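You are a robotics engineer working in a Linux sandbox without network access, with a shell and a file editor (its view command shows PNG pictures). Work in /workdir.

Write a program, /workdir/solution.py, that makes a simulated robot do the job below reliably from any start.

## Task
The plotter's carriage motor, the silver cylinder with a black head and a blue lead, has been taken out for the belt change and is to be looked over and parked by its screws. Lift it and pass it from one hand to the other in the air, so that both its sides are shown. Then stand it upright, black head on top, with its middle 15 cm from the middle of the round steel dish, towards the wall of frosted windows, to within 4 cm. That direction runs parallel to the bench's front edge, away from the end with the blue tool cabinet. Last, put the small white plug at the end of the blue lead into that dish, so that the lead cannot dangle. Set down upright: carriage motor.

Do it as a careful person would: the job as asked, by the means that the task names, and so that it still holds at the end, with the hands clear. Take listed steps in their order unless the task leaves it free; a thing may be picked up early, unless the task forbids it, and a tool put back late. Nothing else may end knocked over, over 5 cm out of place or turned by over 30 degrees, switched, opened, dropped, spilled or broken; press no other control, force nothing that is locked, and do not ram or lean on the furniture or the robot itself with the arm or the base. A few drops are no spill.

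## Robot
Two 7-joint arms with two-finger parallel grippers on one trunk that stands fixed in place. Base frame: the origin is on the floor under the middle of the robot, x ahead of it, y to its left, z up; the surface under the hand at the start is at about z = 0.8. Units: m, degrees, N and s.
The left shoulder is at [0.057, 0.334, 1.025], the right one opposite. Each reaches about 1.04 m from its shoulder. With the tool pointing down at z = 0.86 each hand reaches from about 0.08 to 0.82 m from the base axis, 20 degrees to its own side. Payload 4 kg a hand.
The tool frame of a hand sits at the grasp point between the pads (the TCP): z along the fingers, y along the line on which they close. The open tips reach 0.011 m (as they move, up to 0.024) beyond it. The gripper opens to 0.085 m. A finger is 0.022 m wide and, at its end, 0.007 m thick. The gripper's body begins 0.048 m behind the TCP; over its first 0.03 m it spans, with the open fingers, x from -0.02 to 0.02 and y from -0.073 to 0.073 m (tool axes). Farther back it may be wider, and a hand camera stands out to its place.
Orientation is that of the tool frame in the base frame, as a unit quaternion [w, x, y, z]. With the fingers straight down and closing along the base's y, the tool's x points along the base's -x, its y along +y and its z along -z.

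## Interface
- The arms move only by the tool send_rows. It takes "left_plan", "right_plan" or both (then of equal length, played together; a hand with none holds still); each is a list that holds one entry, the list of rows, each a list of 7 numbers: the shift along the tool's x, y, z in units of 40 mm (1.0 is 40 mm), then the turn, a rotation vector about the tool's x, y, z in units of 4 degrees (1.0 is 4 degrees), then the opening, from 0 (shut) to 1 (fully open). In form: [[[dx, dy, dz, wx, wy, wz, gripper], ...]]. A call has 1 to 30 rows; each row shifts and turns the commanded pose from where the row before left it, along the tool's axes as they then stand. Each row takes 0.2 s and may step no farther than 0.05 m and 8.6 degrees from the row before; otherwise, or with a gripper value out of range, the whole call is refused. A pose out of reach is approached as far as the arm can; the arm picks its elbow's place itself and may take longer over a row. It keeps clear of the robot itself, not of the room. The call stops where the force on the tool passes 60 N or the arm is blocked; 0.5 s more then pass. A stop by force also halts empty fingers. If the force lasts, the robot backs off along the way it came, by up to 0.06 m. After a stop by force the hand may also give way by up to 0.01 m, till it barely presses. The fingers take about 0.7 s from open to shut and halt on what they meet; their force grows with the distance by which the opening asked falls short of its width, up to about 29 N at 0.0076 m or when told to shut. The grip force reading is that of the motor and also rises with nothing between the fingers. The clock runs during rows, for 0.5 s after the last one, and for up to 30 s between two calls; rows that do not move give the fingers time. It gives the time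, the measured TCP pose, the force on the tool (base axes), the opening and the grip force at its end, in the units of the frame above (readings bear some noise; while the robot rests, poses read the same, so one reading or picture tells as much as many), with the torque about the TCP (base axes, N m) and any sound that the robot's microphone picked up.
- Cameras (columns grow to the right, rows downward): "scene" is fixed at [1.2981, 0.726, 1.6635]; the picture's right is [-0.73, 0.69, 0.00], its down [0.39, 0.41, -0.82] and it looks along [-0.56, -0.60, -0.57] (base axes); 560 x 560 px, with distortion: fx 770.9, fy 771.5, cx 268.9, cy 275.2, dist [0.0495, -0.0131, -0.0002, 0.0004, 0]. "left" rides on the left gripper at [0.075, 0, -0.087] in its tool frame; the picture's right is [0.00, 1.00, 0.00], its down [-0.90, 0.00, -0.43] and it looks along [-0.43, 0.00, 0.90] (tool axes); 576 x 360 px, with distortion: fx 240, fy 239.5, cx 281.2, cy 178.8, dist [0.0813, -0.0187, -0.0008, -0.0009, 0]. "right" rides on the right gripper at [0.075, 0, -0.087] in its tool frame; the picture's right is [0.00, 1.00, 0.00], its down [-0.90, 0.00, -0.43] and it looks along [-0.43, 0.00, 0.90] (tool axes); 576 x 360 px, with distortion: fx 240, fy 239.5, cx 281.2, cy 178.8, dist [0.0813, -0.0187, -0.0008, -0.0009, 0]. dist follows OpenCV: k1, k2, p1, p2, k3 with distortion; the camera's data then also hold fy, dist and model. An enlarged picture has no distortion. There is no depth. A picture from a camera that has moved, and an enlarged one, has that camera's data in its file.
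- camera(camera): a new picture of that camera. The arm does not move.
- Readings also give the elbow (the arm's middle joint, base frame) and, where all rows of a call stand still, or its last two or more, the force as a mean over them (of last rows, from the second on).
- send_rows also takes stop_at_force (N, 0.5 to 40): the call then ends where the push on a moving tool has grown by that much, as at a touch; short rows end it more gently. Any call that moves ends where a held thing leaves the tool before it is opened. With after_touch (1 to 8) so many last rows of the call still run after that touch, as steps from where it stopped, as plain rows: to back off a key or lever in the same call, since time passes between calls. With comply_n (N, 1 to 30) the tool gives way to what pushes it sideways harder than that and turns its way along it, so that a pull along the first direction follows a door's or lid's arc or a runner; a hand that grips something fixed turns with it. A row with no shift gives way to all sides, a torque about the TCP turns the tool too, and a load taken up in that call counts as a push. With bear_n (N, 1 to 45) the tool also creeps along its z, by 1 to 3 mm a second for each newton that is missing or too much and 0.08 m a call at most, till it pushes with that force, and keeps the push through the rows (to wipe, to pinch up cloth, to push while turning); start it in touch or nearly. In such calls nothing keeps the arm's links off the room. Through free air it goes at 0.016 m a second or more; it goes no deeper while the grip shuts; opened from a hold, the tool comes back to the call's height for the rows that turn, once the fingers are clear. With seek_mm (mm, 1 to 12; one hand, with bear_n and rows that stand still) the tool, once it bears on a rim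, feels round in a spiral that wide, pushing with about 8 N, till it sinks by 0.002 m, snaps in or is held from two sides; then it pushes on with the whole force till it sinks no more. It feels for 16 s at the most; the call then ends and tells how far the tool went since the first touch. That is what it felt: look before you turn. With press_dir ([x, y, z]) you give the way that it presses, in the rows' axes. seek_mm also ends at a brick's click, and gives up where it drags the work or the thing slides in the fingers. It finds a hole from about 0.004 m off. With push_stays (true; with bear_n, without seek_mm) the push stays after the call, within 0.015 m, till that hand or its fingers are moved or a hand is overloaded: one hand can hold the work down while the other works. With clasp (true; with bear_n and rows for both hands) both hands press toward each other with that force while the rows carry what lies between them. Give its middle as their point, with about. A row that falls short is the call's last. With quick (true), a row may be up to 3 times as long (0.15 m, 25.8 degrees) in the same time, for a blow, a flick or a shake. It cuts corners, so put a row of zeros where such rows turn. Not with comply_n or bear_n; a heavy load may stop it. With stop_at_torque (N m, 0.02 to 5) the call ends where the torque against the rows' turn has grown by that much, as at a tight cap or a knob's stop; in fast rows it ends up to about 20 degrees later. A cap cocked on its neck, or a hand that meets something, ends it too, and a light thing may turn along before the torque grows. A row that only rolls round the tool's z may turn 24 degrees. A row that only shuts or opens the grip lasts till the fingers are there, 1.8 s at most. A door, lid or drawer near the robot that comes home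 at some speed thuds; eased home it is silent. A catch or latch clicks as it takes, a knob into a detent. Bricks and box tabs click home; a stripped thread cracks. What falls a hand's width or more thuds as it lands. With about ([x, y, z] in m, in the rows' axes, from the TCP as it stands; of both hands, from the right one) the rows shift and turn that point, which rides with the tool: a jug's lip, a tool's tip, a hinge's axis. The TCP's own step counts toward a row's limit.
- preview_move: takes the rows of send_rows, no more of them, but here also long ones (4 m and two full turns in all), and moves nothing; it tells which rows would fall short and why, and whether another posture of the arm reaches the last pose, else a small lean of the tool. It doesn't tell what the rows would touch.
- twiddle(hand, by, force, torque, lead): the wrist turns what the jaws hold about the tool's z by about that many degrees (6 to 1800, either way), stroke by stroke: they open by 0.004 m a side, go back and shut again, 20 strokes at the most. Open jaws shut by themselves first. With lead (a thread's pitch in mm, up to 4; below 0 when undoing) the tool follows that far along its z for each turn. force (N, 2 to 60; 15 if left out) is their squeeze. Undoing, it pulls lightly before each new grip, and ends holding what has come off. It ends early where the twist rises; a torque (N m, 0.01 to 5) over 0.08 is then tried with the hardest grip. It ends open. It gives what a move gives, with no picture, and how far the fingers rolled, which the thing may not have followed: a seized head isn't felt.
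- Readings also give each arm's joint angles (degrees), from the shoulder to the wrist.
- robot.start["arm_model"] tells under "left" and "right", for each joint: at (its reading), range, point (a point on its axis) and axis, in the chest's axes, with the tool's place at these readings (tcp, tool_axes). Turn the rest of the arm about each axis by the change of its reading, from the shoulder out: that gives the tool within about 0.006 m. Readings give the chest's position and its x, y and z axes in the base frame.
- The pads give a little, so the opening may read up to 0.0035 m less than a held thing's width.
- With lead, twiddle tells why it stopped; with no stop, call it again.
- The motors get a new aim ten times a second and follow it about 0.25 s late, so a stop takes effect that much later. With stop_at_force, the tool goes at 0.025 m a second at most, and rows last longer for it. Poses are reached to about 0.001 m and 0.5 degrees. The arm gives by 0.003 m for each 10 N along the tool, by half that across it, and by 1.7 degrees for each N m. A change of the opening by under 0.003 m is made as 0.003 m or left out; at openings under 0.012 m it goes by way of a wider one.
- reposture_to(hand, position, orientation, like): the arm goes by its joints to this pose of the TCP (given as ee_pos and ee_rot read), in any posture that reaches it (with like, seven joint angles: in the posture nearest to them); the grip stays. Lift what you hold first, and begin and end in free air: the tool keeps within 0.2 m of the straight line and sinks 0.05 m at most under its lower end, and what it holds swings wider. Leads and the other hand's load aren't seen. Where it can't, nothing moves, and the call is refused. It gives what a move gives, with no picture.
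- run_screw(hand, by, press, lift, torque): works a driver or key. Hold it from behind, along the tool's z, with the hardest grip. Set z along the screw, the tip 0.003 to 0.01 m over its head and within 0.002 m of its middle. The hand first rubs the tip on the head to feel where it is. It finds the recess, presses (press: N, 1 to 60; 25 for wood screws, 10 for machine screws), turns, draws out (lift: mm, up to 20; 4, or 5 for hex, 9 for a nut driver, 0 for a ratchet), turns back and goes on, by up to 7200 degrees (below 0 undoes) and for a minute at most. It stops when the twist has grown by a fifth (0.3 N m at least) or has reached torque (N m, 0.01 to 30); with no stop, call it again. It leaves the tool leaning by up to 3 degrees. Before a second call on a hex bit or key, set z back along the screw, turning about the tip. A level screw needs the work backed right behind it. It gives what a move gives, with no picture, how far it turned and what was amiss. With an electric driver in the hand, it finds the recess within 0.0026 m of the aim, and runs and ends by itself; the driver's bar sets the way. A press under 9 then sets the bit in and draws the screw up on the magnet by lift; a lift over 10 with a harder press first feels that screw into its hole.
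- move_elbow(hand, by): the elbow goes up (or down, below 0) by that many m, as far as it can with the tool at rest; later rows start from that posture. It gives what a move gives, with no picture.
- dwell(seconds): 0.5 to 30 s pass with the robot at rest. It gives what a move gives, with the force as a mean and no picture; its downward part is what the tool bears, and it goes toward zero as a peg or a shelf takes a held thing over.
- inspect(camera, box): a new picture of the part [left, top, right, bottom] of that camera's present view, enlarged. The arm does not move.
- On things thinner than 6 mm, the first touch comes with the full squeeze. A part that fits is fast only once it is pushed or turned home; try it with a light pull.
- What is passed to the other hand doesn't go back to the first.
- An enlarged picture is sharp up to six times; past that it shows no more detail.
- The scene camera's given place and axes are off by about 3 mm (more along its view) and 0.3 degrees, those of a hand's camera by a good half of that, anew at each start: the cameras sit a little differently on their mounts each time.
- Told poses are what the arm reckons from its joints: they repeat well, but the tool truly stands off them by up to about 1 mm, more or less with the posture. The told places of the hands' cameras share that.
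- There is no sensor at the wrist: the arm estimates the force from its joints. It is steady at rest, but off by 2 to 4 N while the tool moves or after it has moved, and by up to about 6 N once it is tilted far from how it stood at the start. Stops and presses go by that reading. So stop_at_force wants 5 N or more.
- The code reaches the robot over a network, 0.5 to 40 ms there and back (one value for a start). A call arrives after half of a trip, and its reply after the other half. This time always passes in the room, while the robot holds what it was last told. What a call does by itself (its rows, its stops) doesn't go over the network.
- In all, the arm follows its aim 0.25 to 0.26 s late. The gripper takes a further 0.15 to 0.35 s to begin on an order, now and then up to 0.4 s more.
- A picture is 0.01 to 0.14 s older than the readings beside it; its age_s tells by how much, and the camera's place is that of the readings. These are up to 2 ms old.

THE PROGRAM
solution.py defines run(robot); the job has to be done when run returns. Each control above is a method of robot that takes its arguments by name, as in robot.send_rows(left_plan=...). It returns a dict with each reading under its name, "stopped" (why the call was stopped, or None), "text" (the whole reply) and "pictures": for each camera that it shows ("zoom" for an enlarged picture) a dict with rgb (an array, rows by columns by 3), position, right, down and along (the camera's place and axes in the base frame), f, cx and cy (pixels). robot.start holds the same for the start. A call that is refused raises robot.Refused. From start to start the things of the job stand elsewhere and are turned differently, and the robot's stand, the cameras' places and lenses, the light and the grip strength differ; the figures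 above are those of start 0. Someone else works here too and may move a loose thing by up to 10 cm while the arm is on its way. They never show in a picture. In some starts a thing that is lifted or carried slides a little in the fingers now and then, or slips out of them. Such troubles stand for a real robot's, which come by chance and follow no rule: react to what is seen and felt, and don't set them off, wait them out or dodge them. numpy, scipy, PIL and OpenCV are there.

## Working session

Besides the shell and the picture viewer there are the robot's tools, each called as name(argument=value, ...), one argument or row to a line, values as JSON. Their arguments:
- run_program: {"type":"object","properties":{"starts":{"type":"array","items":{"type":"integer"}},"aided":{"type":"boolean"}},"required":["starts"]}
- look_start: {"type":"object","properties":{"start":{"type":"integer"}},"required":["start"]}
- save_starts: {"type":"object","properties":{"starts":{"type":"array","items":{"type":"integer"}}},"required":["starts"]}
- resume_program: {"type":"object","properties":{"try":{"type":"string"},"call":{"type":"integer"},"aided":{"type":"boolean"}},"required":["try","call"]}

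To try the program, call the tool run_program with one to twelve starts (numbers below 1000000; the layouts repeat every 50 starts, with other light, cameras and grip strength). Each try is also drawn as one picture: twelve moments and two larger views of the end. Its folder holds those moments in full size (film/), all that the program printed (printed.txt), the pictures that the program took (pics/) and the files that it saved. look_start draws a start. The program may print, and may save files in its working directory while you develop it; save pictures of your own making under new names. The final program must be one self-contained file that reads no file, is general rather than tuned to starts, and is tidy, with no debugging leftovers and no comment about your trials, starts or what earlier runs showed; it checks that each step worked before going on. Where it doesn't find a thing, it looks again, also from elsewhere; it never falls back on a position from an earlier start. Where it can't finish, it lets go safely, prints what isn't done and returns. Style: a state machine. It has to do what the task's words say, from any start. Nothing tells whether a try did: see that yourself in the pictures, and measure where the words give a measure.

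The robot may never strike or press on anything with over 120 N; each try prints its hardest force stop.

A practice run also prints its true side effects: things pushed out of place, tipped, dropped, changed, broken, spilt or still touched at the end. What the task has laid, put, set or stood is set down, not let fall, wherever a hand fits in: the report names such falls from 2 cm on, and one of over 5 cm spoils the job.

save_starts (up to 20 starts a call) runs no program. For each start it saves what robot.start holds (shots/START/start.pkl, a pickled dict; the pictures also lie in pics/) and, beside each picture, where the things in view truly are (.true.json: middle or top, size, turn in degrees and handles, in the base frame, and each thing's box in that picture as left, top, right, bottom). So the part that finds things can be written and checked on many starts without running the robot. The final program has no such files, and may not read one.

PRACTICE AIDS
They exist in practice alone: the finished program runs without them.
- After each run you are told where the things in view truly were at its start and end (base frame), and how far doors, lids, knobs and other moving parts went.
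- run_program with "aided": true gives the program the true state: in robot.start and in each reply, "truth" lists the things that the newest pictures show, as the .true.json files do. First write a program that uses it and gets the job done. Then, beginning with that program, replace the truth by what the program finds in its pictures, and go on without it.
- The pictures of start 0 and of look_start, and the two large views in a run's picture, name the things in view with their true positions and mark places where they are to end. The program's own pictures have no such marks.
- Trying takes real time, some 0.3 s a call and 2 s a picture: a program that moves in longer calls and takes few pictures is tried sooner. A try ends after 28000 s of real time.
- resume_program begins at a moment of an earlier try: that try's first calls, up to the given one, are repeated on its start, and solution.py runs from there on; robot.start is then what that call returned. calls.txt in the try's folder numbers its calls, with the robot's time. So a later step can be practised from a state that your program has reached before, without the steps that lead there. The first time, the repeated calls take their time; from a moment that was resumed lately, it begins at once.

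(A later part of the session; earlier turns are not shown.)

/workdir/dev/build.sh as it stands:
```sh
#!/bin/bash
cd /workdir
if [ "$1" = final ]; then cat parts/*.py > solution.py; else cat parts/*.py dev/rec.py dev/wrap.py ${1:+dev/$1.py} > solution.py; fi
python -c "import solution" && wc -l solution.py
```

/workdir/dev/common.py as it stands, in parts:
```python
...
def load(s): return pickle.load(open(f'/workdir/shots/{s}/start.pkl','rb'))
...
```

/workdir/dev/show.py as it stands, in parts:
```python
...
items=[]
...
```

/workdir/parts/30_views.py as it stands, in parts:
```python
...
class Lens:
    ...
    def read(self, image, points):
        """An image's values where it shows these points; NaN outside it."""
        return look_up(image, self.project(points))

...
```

```bash
cd /workdir; cat parts/30_views.py parts/32_fitting.py parts/33_eyes.py parts/35_finding.py
```

```text
# ------------------------------------------------------------------------------------- pictures

class Lens:
    """Where a camera stands and how it maps the room to pixels."""

    def __init__(self, frame, picture):
        self.frame, self.shape = frame, picture["rgb"].shape[:2]
        self.focal = np.array([picture["f"], picture.get("fy", picture["f"])])
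        self.centre = np.array([picture["cx"], picture["cy"]])
        self.radial = picture.get("dist", (0.0, 0.0))[:2]

    @staticmethod
    def frame_of(picture):
        return pose(np.array([picture[axis] for axis in ("right", "down", "along")]).T, picture["position"])

    def depth(self, points):
        return (points - self.frame[:3, 3]) @ self.frame[:3, 2]

    def project(self, points):
        local = (points - self.frame[:3, 3]) @ self.frame[:3, :3]
        flat = local[..., :2] / np.maximum(local[..., 2:], 0.005)
        square = np.minimum((flat ** 2).sum(-1, keepdims=True), 2.5)
        return flat * (1 + square * (self.radial[0] + square * self.radial[1])) * self.focal + self.centre

    def read(self, image, points):
        """An image's values where it shows these points; NaN outside it."""
        return look_up(image, self.project(points))

    def paint(self, canvas, corners, value):
        """Fill the outline of a convex body."""
        pixels = np.rint(np.clip(self.project(corners), -8000, 8000) * 8).astype(np.int32)
        cv2.fillConvexPoly(canvas, cv2.convexHull(pixels), value, shift=3)

    def silhouette(self, bodies, margin=0):
        canvas = np.zeros(self.shape, np.uint8)
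        for corners in bodies:
            if self.depth(corners).min() > 0.002:
                self.paint(canvas, corners, 1)
        return cv2.dilate(canvas, np.ones((2 * margin + 1,) * 2)) > 0


def look_up(image, pixels):
    return cv2.remap(image, pixels.astype(np.float32), None, cv2.INTER_LINEAR, borderValue=(np.nan,) * 4)


def local_mean(values, weights, reach):
    """The weighted mean of an image around each pixel, tending to its overall mean where weights are few."""
    sums, counts = (cv2.GaussianBlur(cv2.resize(image, None, fx=1 / 8, fy=1 / 8, interpolation=cv2.INTER_AREA),
                                     (0, 0), reach / 8) for image in (values * weights[..., None], weights))
    overall = sums.sum((0, 1)) / (counts.sum() + 1e-6)
    return cv2.resize((sums + 0.02 * overall) / (counts[..., None] + 0.02), weights.shape[::-1])


def against_bench(rgb, hidden):
    """How much lighter, greyer and greener each pixel is than the wooden bench around it."""
    red, green, blue = np.log(cv2.GaussianBlur(rgb.astype(np.float32), (0, 0), 0.7) + 6).transpose(2, 0, 1)
    colours = np.dstack([(red + green + blue) / 3, red - blue, green - (red + blue) / 2])
    wood = (colours[..., 0] > 3.5) & (colours[..., 1] > 0.15) & (np.abs(colours[..., 2] - 0.04) < 0.12) & ~hidden
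    if wood.any():
        wood &= (np.abs(colours - np.median(colours[wood], axis=0)) < (0.7, 0.13, 0.06)).all(2)
    bench = local_mean(colours, wood.astype(np.float32), 40)
    light, warmth, tint = (colours - bench).transpose(2, 0, 1)
    return light, -warmth / np.maximum(bench[..., 1], 0.2), tint


class View(Lens):
    """A picture, turned into maps of what each pixel looks like. Pixels behind the hands are NaN."""

    def __init__(self, frame, picture, hands):
        super().__init__(frame, picture)
        self.hidden = self.silhouette(hands, margin=2)
        light, grey, tint = against_bench(picture["rgb"], self.hidden)
        neutral = np.clip(grey, 0, 1) * np.clip(3 - np.abs(tint) / 0.08, 0, 1)
        self.looks = np.dstack([0.5 * neutral + 0.5 * np.clip(-light, -0.5, 1),
                                np.maximum(neutral, np.clip(np.abs(light) / 0.9, 0, 0.8)),
                                0.5 * neutral + np.clip(light, -0.7, 0.5)])
        self.light = self.masked(light)
        self.bare = self.masked((np.abs(grey) < 0.33) & (np.abs(tint) < 0.07) & (np.abs(light + 0.3) < 0.8))
        self.blue = self.masked((grey > 1.6) & (tint < -0.12))
        self.blurred = {}

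    def masked(self, image):
        image = image.astype(np.float32)
        image[self.hidden] = np.nan
        return image

    def hide(self, bodies):
        """Disregard the pixels that show these bodies."""
        self.hidden |= self.silhouette(bodies, margin=2)
        for image in (self.light, self.bare, self.blue, *self.blurred.values()):
            image[self.hidden] = np.nan
        return self

    def soft_looks(self, blur):
        """How black, silver and white each pixel looks, blurred over so many pixels."""
        if blur not in self.blurred:
            self.blurred[blur] = self.masked(cv2.GaussianBlur(self.looks, (0, 0), blur))
        return self.blurred[blur]


# -------------------------------------------------------------------------------------- fitting

Fit = namedtuple("Fit", "score pose")


class Outline:
    """Probes along the visible edges of a model, as one view shows it near some pose."""

    def __init__(self, view, parts, guess):
        self.view = view
        eye = carry(inverse(guess), view.frame[:3, 3])
        self.scale = view.focal[0] / max(view.depth(carry(guess, parts[0][1].max(0) * (0, 0, 1))), 0.05)
        parts = sorted(parts, key=lambda part: -abs(part[1][:, 2].mean() - eye[2]))
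        canvas, probes = np.full(view.shape, len(parts), np.uint8), []
        for index, (_, corners) in enumerate(parts):
            view.paint(canvas, carry(guess, corners), index)
            probes.append(self._around(corners, guess, index))
        self.points, self.normals, owners = map(np.concatenate, zip(*probes))
        labels = np.array([label for label, _ in parts] + [-1])
        pixels = view.project(carry(guess, self.points))
        inside, outside = (labels[ndimage.map_coordinates(canvas, beside.T[::-1], order=0, mode="nearest")]
                           for beside in (pixels - 1.5 * self.normals, pixels + 2 * self.normals))
        keep = (inside == labels[owners]) & (outside != inside) & (inside != MIXED) & (outside != MIXED)
        keep &= np.isfinite(look_up(view.bare, pixels[None])[0])
        self.points, self.normals, self.labels = self.points[keep], self.normals[keep], inside[keep]

    def _around(self, corners, guess, index):
        pixels = self.view.project(carry(guess, corners))
        hull = cv2.convexHull(pixels.astype(np.float32), returnPoints=False)[:, 0]
        hull = np.r_[hull, hull[0]]
        sides = np.diff(pixels[hull], axis=0)
        lengths = np.linalg.norm(sides, axis=1) + 1e-9
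        marks = np.r_[0, np.cumsum(lengths)]
        places = np.interp(np.arange(0.001, marks[-1] / self.scale, 0.003) * self.scale, marks, np.arange(len(hull)))
        side, share = places.astype(int), places[:, None] % 1
        points = corners[hull[side]] * (1 - share) + corners[hull[side + 1]] * share
        return points, (sides[:, ::-1] * (1, -1) / lengths[:, None])[side], np.full(len(side), index)

    def contrast(self, poses, blur):
        """For each pose, the summed step in looks from outside the edges to inside them."""
        if not len(self.points):
            return np.zeros(len(poses))
        reach = float(np.clip(np.round(blur * self.scale), 1, 24))
        pixels = self.view.project(self.points @ poses[:, :3, :3].transpose(0, 2, 1) + poses[:, None, :3, 3])
        looks = self.view.soft_looks(0.6 * reach)
        step = look_up(looks, pixels - reach * self.normals) - look_up(looks, pixels + reach * self.normals)
        return np.nansum(np.minimum(step[:, np.arange(len(self.points)), self.labels], 0.6), axis=1) / 0.6


def agreement(outlines, poses, blur):
    return sum(outline.contrast(poses, blur) for outline in outlines) / (sum(len(o.points) for o in outlines) + 10)


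def displaced(guess, frame, changes):
    """The guess, shifted and turned in the given frame by each row of changes."""
    moves = np.tile(np.eye(4), (len(changes), 1, 1))
    moves[:, :3, :3], moves[:, :3, 3] = Rotation.from_rotvec(changes[:, 3:], degrees=True).as_matrix(), changes[:, :3]
    return frame @ moves @ inverse(frame) @ guess


def refine(views, parts, guess, doubt, frame=None, blurs=(0.006, 0.003, 0.0018), rounds=7):
    """The pose near the guess that fits the views best.

    doubt says how far the guess may be off along and about the axes of the frame (by default its own).
    """
    frame, doubt = guess if frame is None else frame, np.array(doubt)
    random = np.random.default_rng(0)
    mean, scatter = np.zeros(6), np.eye(6)
    for blur in blurs:
        outlines = [Outline(view, parts, displaced(guess, frame, mean[None] * doubt)[0]) for view in views]
        for _ in range(rounds):
            trials = np.vstack([mean, random.multivariate_normal(mean, scatter, 90)])
            scores = agreement(outlines, displaced(guess, frame, trials * doubt), blur)
            best = trials[np.argsort(0.002 * (trials ** 2).sum(1) - scores)[:12]] - mean
            mean, scatter = mean + best.mean(0), 0.35 * scatter + 0.65 * best.T @ best / len(best)
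        scatter = scatter + 0.02 * np.eye(6)
    found = displaced(guess, frame, mean[None] * doubt)
    return Fit(float(agreement([Outline(view, parts, found[0]) for view in views], found, blurs[-1])[0]), found[0])


def best_first(fits):
    return sorted(fits, key=lambda fit: -fit.score)


def best_of(fits):
    return max(fits, key=lambda fit: fit.score, default=Fit(0.0, None))


class Eyes:
    """Takes pictures. The open fingers in the first ones show how each hand camera sits on its mount."""

    def __init__(self, rig):
        self.rig, self.samples = rig, rig.readings["pictures"]
        self.told = {hand: inverse(rig.tool(hand)) @ Lens.frame_of(self.samples[hand]) for hand in HANDS}
        self.mounts = dict(self.told)
        self.finger_views = {hand: [View(self.told[hand], self.samples[hand], [])] for hand in HANDS}

    def _calibrate(self, hand, picture):
        self.finger_views[hand].append(View(self.told[hand], picture, []))
        fingers = refine(self.finger_views[hand], FINGER_PARTS, np.eye(4), (0.003, 0.003, 0.003, 0, 0, 0),
                         blurs=(0.003, 0.0015, 0.001, 0.001))
        if fingers.score > 0.4 and np.linalg.norm(fingers.pose[:3, 3]) < 0.008:
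            self.mounts[hand] = inverse(fingers.pose) @ self.told[hand]

    def lens(self, camera):
        sample = self.samples[camera]
        return Lens(self.rig.tool(camera) @ self.mounts[camera] if camera in HANDS else Lens.frame_of(sample), sample)

    def _view(self, camera, picture, depth):
        """The view in a new picture, in which the hands hide whatever lies beyond the depth."""
        lens, frame = self.lens(camera), Lens.frame_of(picture)
        frame[:3, 3] = lens.frame[:3, 3]
        boxes = [carry(self.rig.tool(hand), corners)
                 for hand in HANDS for corners in Gripper(min(self.rig.width(hand), FULL_OPENING)).corners]
        return View(frame, picture, [box for box in boxes if lens.depth(box).mean() < depth])

    def wide(self, camera):
        picture = self.rig.call("camera", camera=camera)["pictures"][camera]
        if camera in HANDS and self.rig.openings[camera] == 1 and len(self.finger_views[camera]) < 4:
            self._calibrate(camera, picture)
        return self._view(camera, picture, np.inf)

    def close_up(self, hand, point, radius):
        """An enlarged view of the ball about the point."""
        lens = self.lens(hand)
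        size, depth = np.array(lens.shape[::-1]), max(lens.depth(point), 0.05)
        half = size * np.clip(lens.focal[1] * radius / depth / size[1], 1 / 12, 1 / 2)
        middle = np.clip(lens.project(point), half, size - half)
        box = np.rint([*(middle - half), *(middle + half)]).astype(int).tolist()
        return self._view(hand, self.rig.call("inspect", camera=hand, box=box)["pictures"]["zoom"], depth)


# -------------------------------------------------------------------------------------- finding

def plane(xs, ys, height):
    """A grid of points at this height over the bench, with a row for each x."""
    return np.stack(np.broadcast_arrays(xs[:, None], ys[None], BENCH_Z + height), -1)


def plane_around(centre, radius, cell, height):
    ticks = np.arange(-radius, radius + cell / 2, cell)
    return plane(centre[0] + ticks, centre[1] + ticks, height)


def mean_of(maps):
    """The mean of what the views show; points that few of them see tend to zero."""
    maps = np.array(maps)
    return np.nansum(maps, 0) / (np.isfinite(maps).sum(0) + 0.3)


def looks_at(views, label, points):
    return mean_of([view.read(view.soft_looks(1), points)[..., label] for view in views])


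def spot_contrast(image, inner, ring):
    """How much a disc stands out from the ring around it; radii in pixels."""
    distance = np.hypot(*np.mgrid[-ring[1]:ring[1] + 1, -ring[1]:ring[1] + 1])
    disc, band = distance <= inner, (distance >= ring[0]) & (distance <= ring[1])
    return cv2.filter2D(image.astype(np.float32), -1, disc / disc.sum() - band / band.sum())


def peaks(image, points, spacing, count):
    """The points at which the image has its highest local maxima."""
    tops = (image == ndimage.maximum_filter(image, 2 * spacing + 1)) & (image > 0.08)
    return points[tops][np.argsort(-image[tops])[:count]]


WORK_XS, WORK_YS = np.arange(0.25, 1.15, 0.005), np.arange(-0.5, 0.55, 0.005)


def on_bench(point):
    return shift(point[0], point[1], BENCH_Z)


def fit_dish(views, guess, doubt=0.008):
    return refine(views, DISH_PARTS, guess, (doubt, doubt, 0, 0, 0, 0))


def dish_candidates(views):
    points = plane(WORK_XS, WORK_YS, 0.018)
    roundness = spot_contrast(looks_at(views, SILVER, points), 10, (13, 15))
    return best_first(fit_dish(views, on_bench(point)) for point in peaks(roundness, points, 10, 3))


def fit_resting_motor(views, guess, doubt=0.008, yaw_doubt=10, **options):
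    """The motor, shifted and turned on the bench from the guess."""
    return refine(views, MOTOR_PARTS, guess, (doubt, doubt, 0, 0, 0, yaw_doubt),
                  on_bench(carry(guess, (0, 0, 0.07))), **options)


def fit_standing_motor(views, point):
    return best_of(fit_resting_motor(views, on_bench(point) @ turn(z=turned), yaw_doubt=20)
                   for turned in range(0, 360, 45))


def lying(roll):
    """How the motor comes to rest on its side at this roll about its shaft, with its head over the origin."""
    rests = [turn(y=90 - rise) @ turn(z=roll) @ shift(z=-0.095) for rise in range(0, 30, 2)]
    rests = [raised(rest, -carry(rest, MOTOR_SKIN)[:, 2].min()) for rest in rests]
    return min(rests, key=lambda rest: carry(rest, (0, 0, 0.055))[2])


def fit_lying_motor(views, point):
    rests = [lying(roll) for roll in range(0, 360, 30)]
    rough = [fit_resting_motor(views, on_bench(point) @ turn(z=turned) @ rest, 0.014, 12, blurs=(0.007,), rounds=4)
             for rest in rests for turned in range(0, 360, 30)]
    return best_of(refine(views, MOTOR_PARTS, fit.pose, (0.004, 0.004, 0.004, 5, 5, 12),
                          fit.pose @ shift(z=0.07)) for fit in best_first(rough)[:10])


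def motor_spots(views, bench, head_height, can_height):
    """The places that look most like the motor's black head, with its can beneath or beside it."""
    points = plane(WORK_XS, WORK_YS, head_height)
    head = spot_contrast(looks_at(views, BLACK, points), 6, (12, 15))
    can = spot_contrast(looks_at(views, SILVER, plane(WORK_XS, WORK_YS, can_height)), 4, (12, 15))
    return peaks((head + 0.5 * can) * (bench.inset(points) > 0), points, 10, 3)


def standing_candidates(views, bench):
    return best_first(fit_standing_motor(views, point) for point in motor_spots(views, bench, 0.097, 0.04))


def seated(hold):
    """What becomes of a hold on the can when the motor slides down until its head rests on the fingers."""
    return shift(hold[0, 3], hold[1, 3], 0.068) @ aim(bearing(hold[:3, 2]), 0)


def fit_held_motor(views, tool, hold):
    """Where the motor is now, given the hold that the hand last had on it."""
    holds = [hold] if on_head(hold) else subdivide([hold, seated(hold)], 2)
    return best_of(refine(views, MOTOR_PARTS, tool @ inverse(guess), (0.005, 0.0015, 0.005, 3, 5, 3), tool)
                   for guess in holds)


def plug_candidates(views, motor, dish):
    """Small white spots within the lead's reach, other than on the motor or in the dish."""
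    points = plane_around(motor[:3, 3], 0.33, 0.003, 0.008)
    whiteness = spot_contrast(looks_at(views, WHITE, points), 2, (5, 7))
    from_motor, from_dish = (np.linalg.norm(points - thing[:3, 3], axis=2) for thing in (motor, dish))
    return peaks(whiteness * (from_motor > 0.03) * (from_motor < 0.32) * (from_dish > DISH_RADIUS), points, 6, 4)


def lead_at(views, points):
    """The share of these points at which the blue lead shows."""
    return float(mean_of([view.read(view.blue, points) for view in views]).mean())


def lead_curl(views, motor):
    """The bearing, in the motor's frame, to which its lead tends: round one side of the can, or straight out."""
    views = [view.hide([carry(motor, corners) for _, corners in MOTOR_PARTS]) for view in views]
    shares = {UNCURLED: 0.015}
    for curl in (CLOCKWISE, ANTICLOCKWISE):
        beside = [[radius * heading(angle) + (0, 0, 0.005) for angle in range(curl - 50, curl + 50, 2)]
                  for radius in np.arange(0.026, 0.05, 0.001)]
        shares[curl] = lead_at(views, carry(motor, beside))
    return max(shares, key=shares.get)


def fit_plug(views, point):
    """The plug near the point, with its x pointing away from the lead. A spot without a lead scores nothing."""
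    behind = plane(np.arange(-0.026, -0.008, 0.001), np.arange(-0.009, 0.0095, 0.001), 0.006 - BENCH_Z)
    fits = []
    for turned in (0, 45, 90, 135):
        body = refine(views, PLUG_PARTS, on_bench(point) @ turn(z=turned), (0.005, 0.005, 0, 0, 0, 25),
                      blurs=(0.004, 0.002, 0.0012))
        lead = best_of(Fit(lead_at(views, carry(end, behind)), end) for end in (body.pose, body.pose @ turn(z=180)))
        fits.append(Fit(body.score if lead.score > 0.015 else 0.0, lead.pose))
    return best_of(fits)


def lead_in_dish(views, dish):
    """Whether the blue lead shows within the rim of the dish, in each of the views."""
    points = plane_around(dish[:3, 3], DISH_RADIUS, 0.001, DISH_RIM)
    inside = points[np.linalg.norm((points - dish[:3, 3])[..., :2], axis=2) < DISH_RADIUS - 0.004][None]
    return all(lead_at([view], inside) > 0.001 for view in views)


def free_places(views, dish):
    """The smoothest places on the floor of the dish, which are those away from the screws."""
    points = plane_around(dish[:3, 3], DISH_RADIUS, 0.001, 0.007)
    radius = np.linalg.norm((points - dish[:3, 3])[..., :2], axis=2)
    lights = [np.nan_to_num(view.read(view.light, points)) for view in views]
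    detail = sum(np.abs(light - cv2.medianBlur(light, 5)) + np.abs(light - cv2.GaussianBlur(light, (0, 0), 3))
                 for light in lights)
    clutter = cv2.GaussianBlur(detail * (radius < 0.034), (0, 0), 8)
    return peaks((1 - clutter / clutter.max()) * (radius < 0.022), points, 8, 3)


class Bench:
    """The bench's front edge, and how high things stand on it: whatever no view shows bare wood through."""

    CELL = 0.01
    CELLS = plane(WORK_XS[::2], WORK_YS[::2], 0)

    def __init__(self, views):
        bare = [cv2.erode(cv2.dilate(np.nan_to_num(view.bare), np.ones((5, 5))),
                          np.ones((2 * round(view.focal[0] / 200) + 5,) * 2)) for view in views]
        clear = [np.any([view.read(image, self.CELLS + (0, 0, level)) > 0.5 for view, image in zip(views, bare)], 0)
                 for level in np.arange(0, 0.2, self.CELL)]
        x, y = self.CELLS[..., 0], self.CELLS[..., 1]
        first_wood = x[ndimage.binary_opening(clear[0], np.ones((3, 3))).argmax(0), 0]
        self.slope, self.front = stats.theilslopes(first_wood, y[0])[:2]
        self.leftward = heading(90 - np.degrees(np.arctan(self.slope)))
        self.top = self.inset(self.CELLS) > 0.03
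        self.heights, solid = np.zeros(x.shape), ndimage.binary_erosion(self.top, border_value=1)
        for index, layer in enumerate(clear):
            solid = ndimage.binary_dilation(solid) & ~layer
            self.heights[solid] = (index + 0.5) * self.CELL
        self.things = {}

    def inset(self, points):
        """How far the points lie behind the front edge."""
        return points[..., 0] - self.front - self.slope * points[..., 1]

    def forget(self, points, margin):
        """Clear the cells around these points, and the crumbs that this leaves."""
        distance = spatial.cKDTree(points[:, :2]).query(self.CELLS[..., :2])[0]
        self.heights[distance < margin] = 0
        patches = ndimage.label(self.heights > 0)[0]
        self.heights[(np.bincount(patches.ravel())[patches] < 8) & (distance < margin + 0.03)] = 0

    def is_free(self, point, radius):
        """Whether the bench is bare all round the point."""
        near = np.linalg.norm((self.CELLS - point)[..., :2], axis=2) < radius
        others = [np.linalg.norm((skin - point)[:, :2], axis=1).min() for skin in self.things.values()]
        return (near.any() and self.top[near].all() and self.heights[near].max() < self.CELL
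                and min(others, default=np.inf) > radius)

    def hindrance(self, shape, tools):
        """The cost of having the hand at these poses."""
        points = np.concatenate([carry(tool, shape.skin) for tool in tools])
        points = points[points[:, 2] < BENCH_Z + 0.23]
        tops = np.where(self.heights > self.CELL, self.heights, -0.004)
        cells = ((points - self.CELLS[0, 0])[:, :2] / self.CELL).T
        under = ndimage.map_coordinates(ndimage.maximum_filter(tops, 3), cells, order=0, mode="nearest")
        return crowding(min([(points[:, 2] - BENCH_Z - under).min(initial=1.0),
                             *(shape.clearance(tools, skin) for skin in self.things.values())]))
```

```bash
cd /workdir; dev/build.sh final; grep -n "open(\|pickle\|truth\|start[0-9]" solution.py; awk 'length>120' solution.py | wc -l; python -m pyflakes solution.py 2>&1 | head; tail -5 solution.py
```

```text
1536 solution.py
0
python3.13: No module named pyflakes
        return State.ENDED


def run(robot):
    Job(robot).run()
```

run_program(
  starts=[40,41,42,43,44],
  aided=false,
)

```text
start 40: the program ran to its end; ended at 264 s after 155 calls; force stops 0; side effects: none; picture: runs/024_start40/film.png
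truly, at the start (base frame, m): carriage motor middle [0.665, -0.048, 0.859], turned -161.0 degrees; service bench top [0.67, 0.07, 0.8], turned -90.0 degrees; motor lead plug middle [0.741, 0.144, 0.806], turned 19.0 degrees; steel parts dish middle [0.53, -0.08, 0.813], turned -90.0 degrees; cover screw middle [0.52, -0.083, 0.807], turned -135.0 degrees; tension spring middle [0.665, -0.089, 0.912], turned -161.0 degrees; cover screw middle [0.54, -0.099, 0.807], turned 100.0 degrees; right mount screw middle [0.655, -0.043, 0.908], turned -161.0 degrees; cover screw middle [0.539, -0.058, 0.807], turned -130.0 degrees; motor pulley middle [0.67, -0.031, 0.92], turned to -0.0 degrees (shut 0.0, open 360.0); star screwdriver middle [0.484, -0.35, 0.813], turned -90.0 degrees; rear mount screw middle [0.693, -0.055, 0.908], turned -161.0 degrees; left mount screw middle [0.689, -0.018, 0.908], turned -161.0 degrees; foam swab middle [0.645, -0.242, 0.806], turned -87.0 degrees; felt oiler middle [0.628, -0.405, 0.807], turned -87.0 degrees; right bench drawer middle [0.51, -0.351, 0.691], slid to 0.0 (shut 0.0, open 0.33)
truly, at the end (base frame, m): carriage motor middle [0.52, 0.069, 0.859], turned 134.0 degrees; service bench top [0.67, 0.07, 0.8], turned -90.0 degrees; motor lead plug middle [0.566, -0.067, 0.814], turned -122.0 degrees; steel parts dish middle [0.53, -0.08, 0.813], turned -90.0 degrees; star screwdriver middle [0.484, -0.35, 0.813], turned -90.0 degrees; felt oiler middle [0.628, -0.405, 0.807], turned -87.0 degrees
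truly, parts that move: motor pulley turns from 0 (shut) to 360 (open) degrees: -0 at the start, -0 to -0 on the way, -0 at the end; right bench drawer slides from 0 (shut) to 330 (open) mm: 0 at the start, 0 to 0 on the way, 0 at the end; volts dial turns from 0 (shut) to 240 (open) degrees: 0 at the start, 0 to 0 on the way, 0 at the end; middle bench drawer slides from 0 (shut) to 330 (open) mm: 0 at the start, 0 to 0 on the way, 0 at the end; tester power switch turns from -12 (shut) to 12 (open) degrees: -12 at the start, -12 to -12 on the way, -12 at the end

start 41: the program ran to its end; ended at 263 s after 156 calls; force stops 0; side effects: none; picture: runs/024_start41/film.png
truly, at the start (base frame, m): carriage motor middle [0.865, -0.002, 0.859], turned -38.0 degrees; service bench top [0.72, 0.02, 0.8], turned -90.0 degrees; motor lead plug middle [0.663, -0.039, 0.806], turned 141.0 degrees; steel parts dish middle [0.58, -0.13, 0.813], turned -90.0 degrees; cover screw middle [0.57, -0.133, 0.807], turned -135.0 degrees; cover screw middle [0.59, -0.149, 0.807], turned 100.0 degrees; cover screw middle [0.589, -0.108, 0.807], turned -130.0 degrees; star screwdriver middle [0.534, -0.4, 0.813], turned -90.0 degrees; foam swab middle [0.695, -0.292, 0.806], turned -87.0 degrees; felt oiler middle [0.678, -0.455, 0.807], turned -87.0 degrees; right bench drawer middle [0.559, -0.401, 0.691], slid to 0.0 (shut 0.0, open 0.33); left mount screw middle [0.827, 0.002, 0.908], turned -38.0 degrees; middle bench drawer middle [0.56, 0.02, 0.691], slid to 0.0 (shut 0.0, open 0.33); motor pulley middle [0.848, -0.007, 0.92], turned to -0.0 degrees (shut 0.0, open 360.0); sponge middle [0.735, 0.3, 0.816]; motor lead middle [0.754, 0.041, 0.803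]
truly, at the end (base frame, m): carriage motor middle [0.587, 0.024, 0.859], turned -14.0 degrees; service bench top [0.72, 0.02, 0.8], turned -90.0 degrees; motor lead plug middle [0.571, -0.109, 0.815], turned -165.0 degrees; steel parts dish middle [0.58, -0.13, 0.813], turned -90.0 degrees; star screwdriver middle [0.534, -0.4, 0.813], turned -90.0 degrees; felt oiler middle [0.678, -0.455, 0.807], turned -87.0 degrees
truly, parts that move: right bench drawer slides from 0 (shut) to 330 (open) mm: 0 at the start, 0 to 0 on the way, 0 at the end; middle bench drawer slides from 0 (shut) to 330 (open) mm: 0 at the start, 0 to 0 on the way, 0 at the end; motor pulley turns from 0 (shut) to 360 (open) degrees: -0 at the start, -0 to -0 on the way, -0 at the end; volts dial turns from 0 (shut) to 240 (open) degrees: 0 at the start, 0 to 0 on the way, 0 at the end; tester power switch turns from -12 (shut) to 12 (open) degrees: -12 at the start, -12 to -12 on the way, -12 at the end; left bench drawer slides from 0 (shut) to 330 (open) mm: 0 at the start, 0 to 0 on the way, 0 at the end

start 42: the program ran to its end; ended at 262 s after 157 calls; force stops 0; side effects: none; picture: runs/024_start42/film.png
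truly, at the start (base frame, m): carriage motor middle [0.752, -0.066, 0.859], turned 139.0 degrees; service bench top [0.72, 0.02, 0.8], turned -90.0 degrees; motor lead plug middle [0.956, -0.037, 0.806], turned -41.0 degrees; steel parts dish middle [0.58, -0.13, 0.813], turned -90.0 degrees; cover screw middle [0.57, -0.133, 0.807], turned -135.0 degrees; cover screw middle [0.59, -0.149, 0.807], turned 100.0 degrees; cover screw middle [0.589, -0.108, 0.807], turned -130.0 degrees; tension spring middle [0.717, -0.086, 0.912], turned 139.0 degrees; sponge middle [0.735, 0.3, 0.816]; rear mount screw middle [0.76, -0.094, 0.908], turned 139.0 degrees; right mount screw middle [0.751, -0.055, 0.908], turned 139.0 degrees; motor pulley middle [0.769, -0.062, 0.92], turned to -0.0 degrees (shut 0.0, open 360.0); star screwdriver middle [0.534, -0.4, 0.813], turned -90.0 degrees; left mount screw middle [0.79, -0.072, 0.908], turned 139.0 degrees; foam swab middle [0.695, -0.292, 0.806], turned -87.0 degrees; middle bench drawer middle [0.56, 0.02, 0.691], slid to 0.0 (shut 0.0, open 0.33)
truly, at the end (base frame, m): carriage motor middle [0.573, 0.021, 0.859], turned 133.0 degrees; service bench top [0.72, 0.02, 0.8], turned -90.0 degrees; motor lead plug middle [0.605, -0.127, 0.814], turned -167.0 degrees; steel parts dish middle [0.58, -0.13, 0.813], turned -90.0 degrees; star screwdriver middle [0.534, -0.4, 0.813], turned -90.0 degrees
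truly, parts that move: motor pulley turns from 0 (shut) to 360 (open) degrees: -0 at the start, -0 to -0 on the way, -0 at the end; middle bench drawer slides from 0 (shut) to 330 (open) mm: 0 at the start, 0 to 0 on the way, 0 at the end; volts dial turns from 0 (shut) to 240 (open) degrees: 0 at the start, 0 to 0 on the way, 0 at the end; tester power switch turns from -12 (shut) to 12 (open) degrees: -12 at the start, -12 to -12 on the way, -12 at the end

start 43: the program ran to its end; ended at 267 s after 156 calls; force stops 0; side effects: none; picture: runs/024_start43/film.png
truly, at the start (base frame, m): carriage motor middle [0.887, 0.026, 0.859], turned 72.0 degrees; service bench top [0.77, 0.02, 0.8], turned -90.0 degrees; motor lead plug middle [0.992, -0.152, 0.806], turned -109.0 degrees; steel parts dish middle [0.63, -0.13, 0.813], turned -90.0 degrees; cover screw middle [0.62, -0.133, 0.807], turned -135.0 degrees; cover screw middle [0.64, -0.149, 0.807], turned 100.0 degrees; cover screw middle [0.639, -0.108, 0.807], turned -130.0 degrees; sponge middle [0.785, 0.3, 0.816]; tension spring middle [0.855, 0.051, 0.912], turned 72.0 degrees; middle bench drawer middle [0.61, 0.02, 0.691], slid to 0.0 (shut 0.0, open 0.33); star screwdriver middle [0.584, -0.4, 0.813], turned -90.0 degrees; rear mount screw middle [0.864, 0.008, 0.908], turned 72.0 degrees; left bench drawer middle [0.61, 0.441, 0.691], slid to 0.0 (shut 0.0, open 0.33); right mount screw middle [0.897, 0.031, 0.908], turned 72.0 degrees; motor pulley middle [0.897, 0.012, 0.92], turned to -0.0 degrees (shut 0.0, open 360.0); foam swab middle [0.745, -0.293, 0.806], turned -87.0 degrees
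truly, at the end (base frame, m): carriage motor middle [0.624, 0.017, 0.859], turned 135.0 degrees; service bench top [0.77, 0.02, 0.8], turned -90.0 degrees; motor lead plug middle [0.652, -0.125, 0.814], turned -167.0 degrees; steel parts dish middle [0.63, -0.13, 0.813], turned -90.0 degrees; star screwdriver middle [0.584, -0.4, 0.813], turned -90.0 degrees
truly, parts that move: middle bench drawer slides from 0 (shut) to 330 (open) mm: 0 at the start, 0 to 0 on the way, 0 at the end; left bench drawer slides from 0 (shut) to 330 (open) mm: 0 at the start, 0 to 0 on the way, 0 at the end; motor pulley turns from 0 (shut) to 360 (open) degrees: -0 at the start, -0 to -0 on the way, 0 at the end; volts dial turns from 0 (shut) to 240 (open) degrees: 0 at the start, 0 to 0 on the way, 0 at the end; right bench drawer slides from 0 (shut) to 330 (open) mm: 0 at the start, 0 to 0 on the way, 0 at the end; tester power switch turns from -12 (shut) to 12 (open) degrees: -12 at the start, -12 to -12 on the way, -12 at the end

start 44: the program ran to its end; ended at 263 s after 156 calls; force stops 0; side effects: none; picture: runs/024_start44/film.png
truly, at the start (base frame, m): carriage motor middle [0.75, 0.029, 0.859], turned -168.0 degrees; service bench top [0.67, 0.02, 0.8], turned -90.0 degrees; motor lead plug middle [0.699, 0.125, 0.806], turned 90.0 degrees; steel parts dish middle [0.53, -0.13, 0.813], turned -90.0 degrees; cover screw middle [0.52, -0.133, 0.807], turned -135.0 degrees; right mount screw middle [0.74, 0.035, 0.908], turned -168.0 degrees; cover screw middle [0.54, -0.149, 0.807], turned 100.0 degrees; motor pulley middle [0.756, 0.046, 0.92], turned to -0.0 degrees (shut 0.0, open 360.0); cover screw middle [0.539, -0.108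, 0.807], turned -130.0 degrees; tension spring middle [0.744, -0.011, 0.912], turned -168.0 degrees; sponge middle [0.685, 0.3, 0.816]; left mount screw middle [0.777, 0.056, 0.908], turned -168.0 degrees; middle bench drawer middle [0.51, 0.02, 0.691], slid to 0.0 (shut 0.0, open 0.33); star screwdriver middle [0.484, -0.4, 0.813], turned -90.0 degrees; rear mount screw middle [0.777, 0.018, 0.908], turned -168.0 degrees; foam swab middle [0.645, -0.292, 0.806], turned -87.0 degrees
truly, at the end (base frame, m): carriage motor middle [0.522, 0.02, 0.859], turned 131.0 degrees; service bench top [0.67, 0.02, 0.8], turned -90.0 degrees; motor lead plug middle [0.552, -0.141, 0.814], turned -174.0 degrees; steel parts dish middle [0.53, -0.13, 0.813], turned -90.0 degrees; star screwdriver middle [0.484, -0.4, 0.813], turned -90.0 degrees; felt oiler middle [0.628, -0.455, 0.807], turned -87.0 degrees
truly, parts that move: motor pulley turns from 0 (shut) to 360 (open) degrees: -0 at the start, -0 to -0 on the way, -0 at the end; middle bench drawer slides from 0 (shut) to 330 (open) mm: 0 at the start, 0 to 0 on the way, 0 at the end; volts dial turns from 0 (shut) to 240 (open) degrees: 0 at the start, 0 to 0 on the way, 0 at the end; tester power switch turns from -12 (shut) to 12 (open) degrees: -12 at the start, -12 to -12 on the way, -12 at the end
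```

View /workdir/runs/024_start40/film.png

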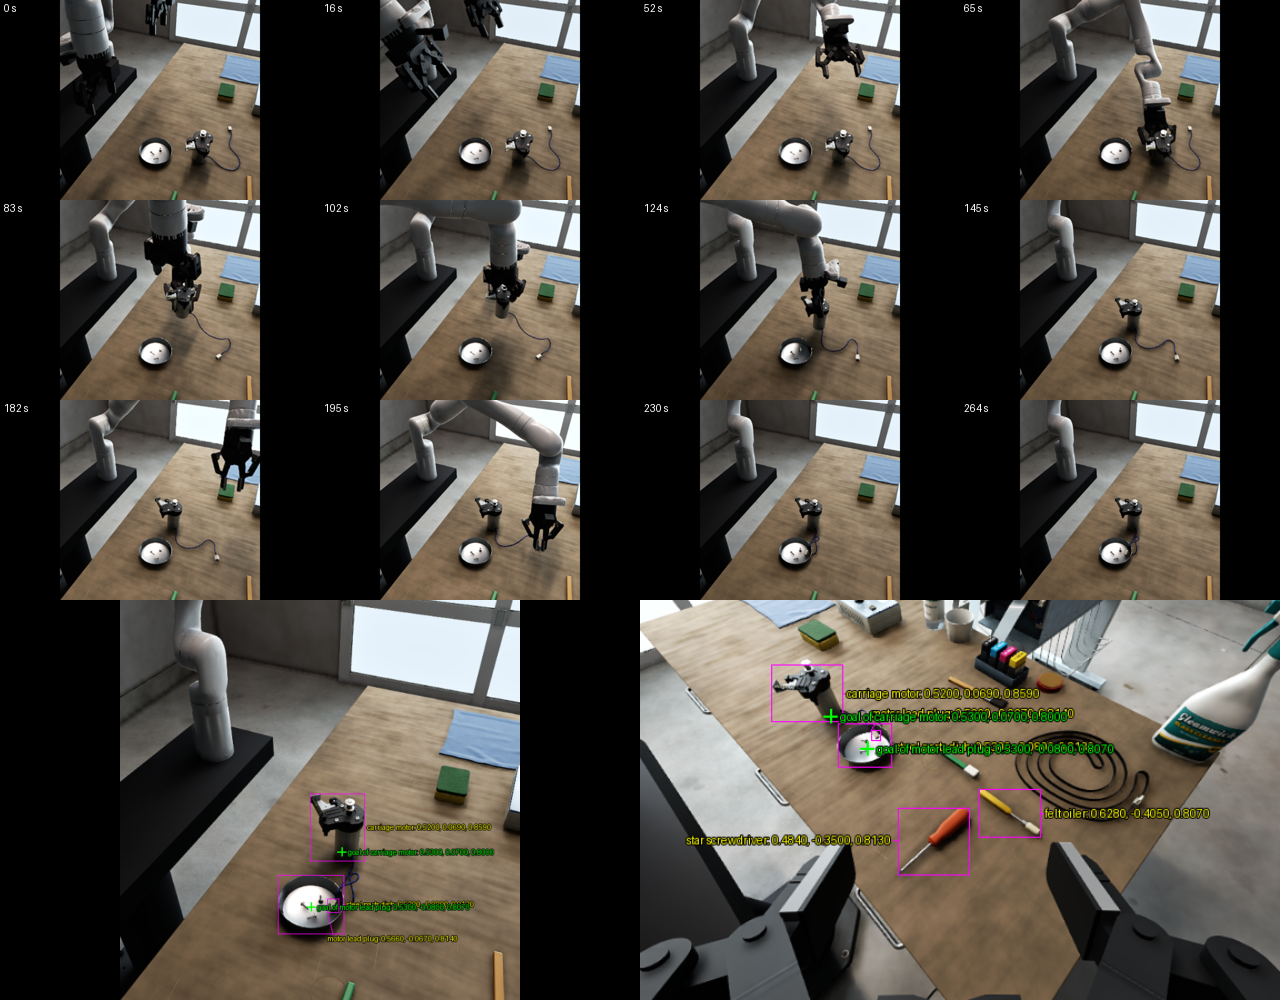

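```bash
cd /workdir; for s in 40 41 42 43 44; do echo "== $s"; cat runs/024_start$s/printed.txt | head; ls runs/024_start$s/pics | tail -8 | tr '\n' ' '; done
```

```text
== 40
173_zoom.json 173_zoom.png 174_zoom.json 174_zoom.png 176_zoom.json 176_zoom.png 177_zoom.json 177_zoom.png == 41
175_zoom.json 175_zoom.png 176_zoom.json 176_zoom.png 178_zoom.json 178_zoom.png 179_zoom.json 179_zoom.png == 42
176_zoom.json 176_zoom.png 177_zoom.json 177_zoom.png 179_zoom.json 179_zoom.png 180_zoom.json 180_zoom.png == 43
175_zoom.json 175_zoom.png 176_zoom.json 176_zoom.png 178_zoom.json 178_zoom.png 179_zoom.json 179_zoom.png == 44
174_zoom.json 174_zoom.png 175_zoom.json 175_zoom.png 177_zoom.json 177_zoom.png 178_zoom.json 178_zoom.png 
```

```bash
cd /workdir; cat > dev/ends.py <<'E'
import sys,glob,json,cv2,numpy as np
# dish close-ups of the last survey: first pair of zooms after the last wide picture
tiles=[]
for run in sys.argv[1:]:
    fs=sorted(glob.glob(f'runs/{run}/pics/*.png'))
    last=max(i for i,f in enumerate(fs) if 'zoom' not in f)
    z=[f for f in fs[last:] if 'zoom' in f][:4]
    row=[cv2.resize(cv2.imread(f),(384,240)) for f in z]
    while len(row)<4: row.append(np.zeros((240,384,3),np.uint8))
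    im=np.hstack(row);cv2.putText(im,run,(4,16),0,.55,(0,255,0),2);tiles.append(im)
cv2.imwrite('view/a.png',np.vstack(tiles))
E
python dev/ends.py 024_start4{0,1,2,3,4}
```

```text
(no output)
```

View /workdir/view/a.png

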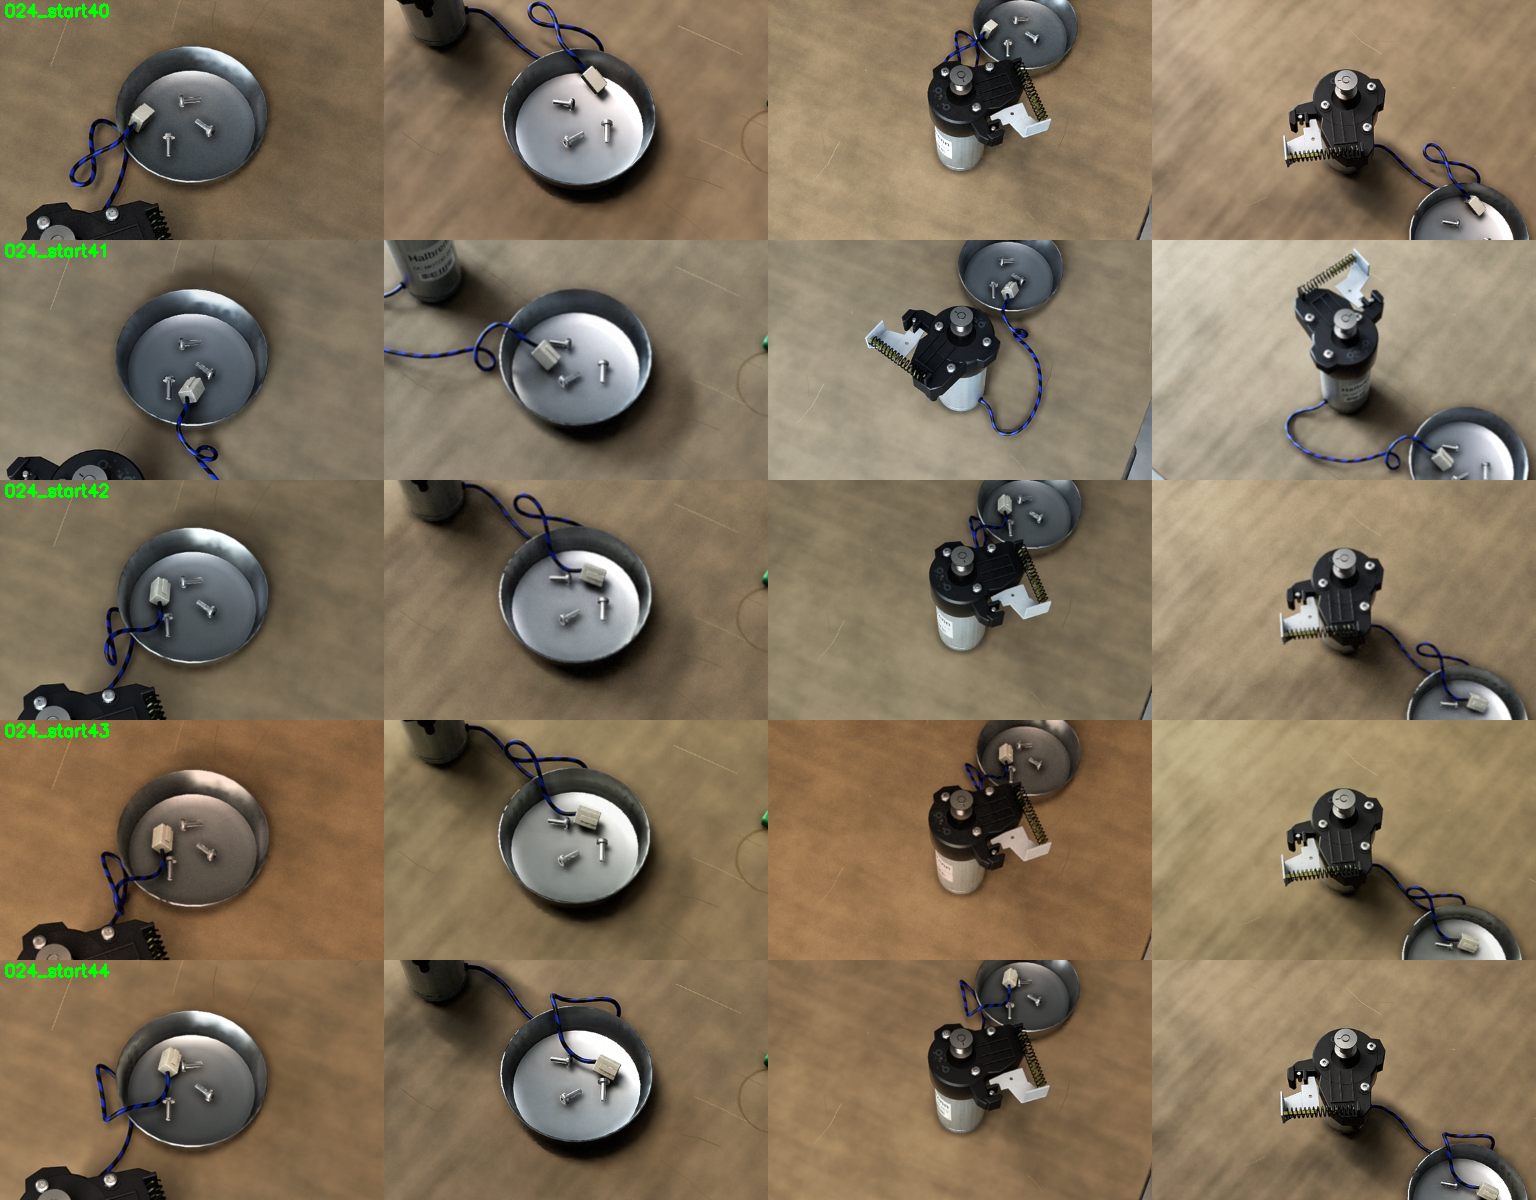

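```bash
cd /workdir; cat > dev/radial.py <<'E'
import sys,glob,re,pickle,numpy as np
rows=[]
for d in sorted(sum((glob.glob(f'runs/{p}_start*') for p in sys.argv[1:]),[])):
    try: log=open(d+'/log.txt').read()
    except: continue
    f=open(d+'/rec.pkl','rb');T=None
    try:
        while True: T=pickle.load(f)['truth']
    except EOFError: pass
    c=np.array(T['steel parts dish']['centre']);p=T['motor lead plug']
    m=re.findall(r'PLAN plug_trip \S+ end \[(-?\d+), (-?\d+), \d+\] y(-?\d+)',log)
    if not m: continue
    e=np.array(m[-1][:2],float)-c[:2]*1000;q=(np.array(p['centre'])-c)*1000
    lay=re.findall(r'lay\((.*?)\)',log)
    print(d[5:],'plan',e.round(),'y',m[-1][2],'end',q[:2].round(),'r%.0f'%np.hypot(*q[:2]),'z%.0f'%(p['centre'][2]*1000),lay[-1] if lay else '')
E
python dev/radial.py 021 022 023
```

```text
021_start10 plan [-15.  16.] y -151 end [-8. 15.] r17 z814 112, 35, 80
021_start13 plan [20. -2.] y -79 end [17. 17.] r24 z817 112, 35, 80
021_start14 plan [-14.  16.] y -146 end [-10.  15.] r18 z814 112, 35, 80
021_start35 plan [-15.  16.] y 139 end [-6. 12.] r13 z814 -10, 95, 260
021_start37 plan [20.  1.] y -31 end [19. -6.] r20 z814 -10, 95, 260
021_start38 plan [21.  2.] y -70 end [17.  9.] r19 z816 112, -10, 165
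021_start39 plan [21.  0.] y -40 end [26.  0.] r26 z814 -10, 135, 165
021_start8 plan [-12.  17.] y -148 end [-8. 18.] r20 z814 112, 35, 80
022_start1003 plan [19.  1.] y -51 end [9. 8.] r12 z816 112, -10, 165
022_start1055 plan [20.  1.] y -42 end [22.  0.] r22 z814 -10, 135, 165
022_start1106 plan [ -8. -20.] y -110 end [  2. -17.] r17 z815 -10, 135, 165
022_start1209 plan [21. -1.] y -52 end [10. 12.] r16 z814 112, -10, 165
022_start1311 plan [22.  0.] y -6 end [ 31. -18.] r36 z814 -10, 135, 165
022_start137 plan [-12.  18.] y 153 end [ 1. 14.] r14 z814 -35, 65, 260
022_start188 plan [21.  1.] y -18 end [14.  5.] r15 z816 112, -10, 165
022_start85 plan [-16.  16.] y -152 end [11. 19.] r22 z815 -35, 65, 260
023_start2000 plan [22. -2.] y -80 end [ 28. -15.] r32 z811 -22, 135, 165
023_start2051 plan [20. -1.] y -76 end [17.  6.] r18 z815 112, -10, 165
023_start2107 plan [19.  1.] y -35 end [26. -9.] r28 z813 -22, 135, 165
023_start2165 plan [19.  0.] y -34 end [28.  6.] r29 z813 -22, 135, 165
023_start2219 plan [21.  1.] y -41 end [29. -3.] r29 z814 -22, 135, 165
023_start2274 plan [21.  0.] y -74 end [23. -3.] r23 z814 -22, 135, 165
023_start2329 plan [21.  1.] y -62 end [21.  4.] r21 z814 -22, 135, 165
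023_start2380 plan [22. -1.] y -46 end [16.  7.] r17 z814 112, -10, 165
```

```bash
cd /workdir; cat > dev/screws.py <<'E'
import sys,glob,pickle,numpy as np,json
d=sorted(glob.glob('shots/*/start.pkl'))[0]
print(d)
fs=sorted(glob.glob('runs/023_start2000/pics/*.json'))
print(fs[:3],fs[-3:])
f=open('runs/023_start2000/rec.pkl','rb');T=None
try:
    while True: T=pickle.load(f)
except EOFError: pass
print([ (k,v) for k,v in T['truth'].items() if 'screw' in k and 'cover' in k or 'dish' in k or 'plug' in k])
E
python dev/screws.py; cat runs/024_start40/calls.txt | sed -n 108,130p; cat dev/show.py
```

```text
shots/0/start.pkl
['runs/023_start2000/pics/000_left.json', 'runs/023_start2000/pics/000_right.json', 'runs/023_start2000/pics/000_scene.json'] ['runs/023_start2000/pics/181_zoom.json', 'runs/023_start2000/pics/183_zoom.json', 'runs/023_start2000/pics/184_zoom.json']
[('motor lead plug', {'name': 'motor lead plug', 'centre': [0.558, -0.145, 0.811], 'size': [0.012, 0.012, 0.018], 'yaw': 31.0, 'tilt': 90, 'foot_top_z': [0.803, 0.819]}), ('steel parts dish', {'name': 'steel parts dish', 'centre': [0.53, -0.13, 0.813], 'size': [0.112, 0.109, 0.027], 'yaw': -90.0, 'tilt': 0, 'foot_top_z': [0.8, 0.827]}), ('cover screw', {'name': 'cover screw', 'centre': [0.539, -0.108, 0.807], 'size': [0.009, 0.009, 0.017], 'yaw': -130.0, 'tilt': 80, 'foot_top_z': [0.8, 0.814]}), ('motor tester plug', {'name': 'motor tester plug', 'centre': [0.953, 0.6, 0.878], 'size': [0.036, 0.04, 0.043], 'yaw': -90.0, 'tilt': 90, 'foot_top_z': [0.858, 0.898]})]
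108 193.1 s send_rows
109 194.9 s send_rows
110 195.0 s camera
111 195.0 s camera
112 195.1 s camera
113 195.4 s preview_move
114 196.6 s send_rows
115 198.1 s send_rows
116 199.6 s send_rows
117 201.1 s send_rows
118 202.6 s send_rows
119 203.9 s send_rows
120 205.2 s send_rows
121 207.6 s send_rows
122 209.3 s send_rows
123 211.0 s send_rows
124 213.3 s send_rows
125 228.3 s reposture_to
126 229.8 s send_rows
127 229.9 s camera
128 229.9 s camera
129 229.9 s camera
130 233.4 s send_rows
from env import *
# usage: show.py cols scale run:tag:idx,idx ...
items=[]
for a in sys.argv[3:]:
    run,tag,idx=a.split(':');R=sel(records(run),tag)
    for i in (map(int,idx.split(',')) if idx else range(len(R))): items.append(('%s %s %d %s'%(run[4:],tag,i,R[i]['cam']),pic_of(R[i])['rgb'][:360] if R[i]['cam']!='scene' else cv2.resize(pic_of(R[i])['rgb'],(360,360))))
sheet(items,int(sys.argv[1]),float(sys.argv[2]))
```

```bash
cd /workdir; cat > dev/ends2.py <<'E'
import sys,glob,json,cv2,numpy as np
tiles=[]
for run in sys.argv[1:]:
    fs=sorted(glob.glob(f'runs/{run}/pics/*.png'))
    last=max(i for i,f in enumerate(fs) if 'zoom' not in f)
    z=[f for f in fs[last:] if 'zoom' in f][1]
    im=cv2.imread(z);h,w=im.shape[:2];im=cv2.resize(im[:,(w-h)//2-h//6:(w+h)//2],(292,250))
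    cv2.putText(im,run,(4,16),0,.55,(0,255,0),2);tiles.append(im)
while len(tiles)%5: tiles.append(tiles[0]*0)
cv2.imwrite('view/a.png',np.vstack([np.hstack(tiles[i:i+5]) for i in range(0,len(tiles),5)]))
E
python dev/ends2.py 022_start{85,1003,1209,1106,1311} 023_start{2000,2107,2165,2219,2274}
```

```text
(no output)
```

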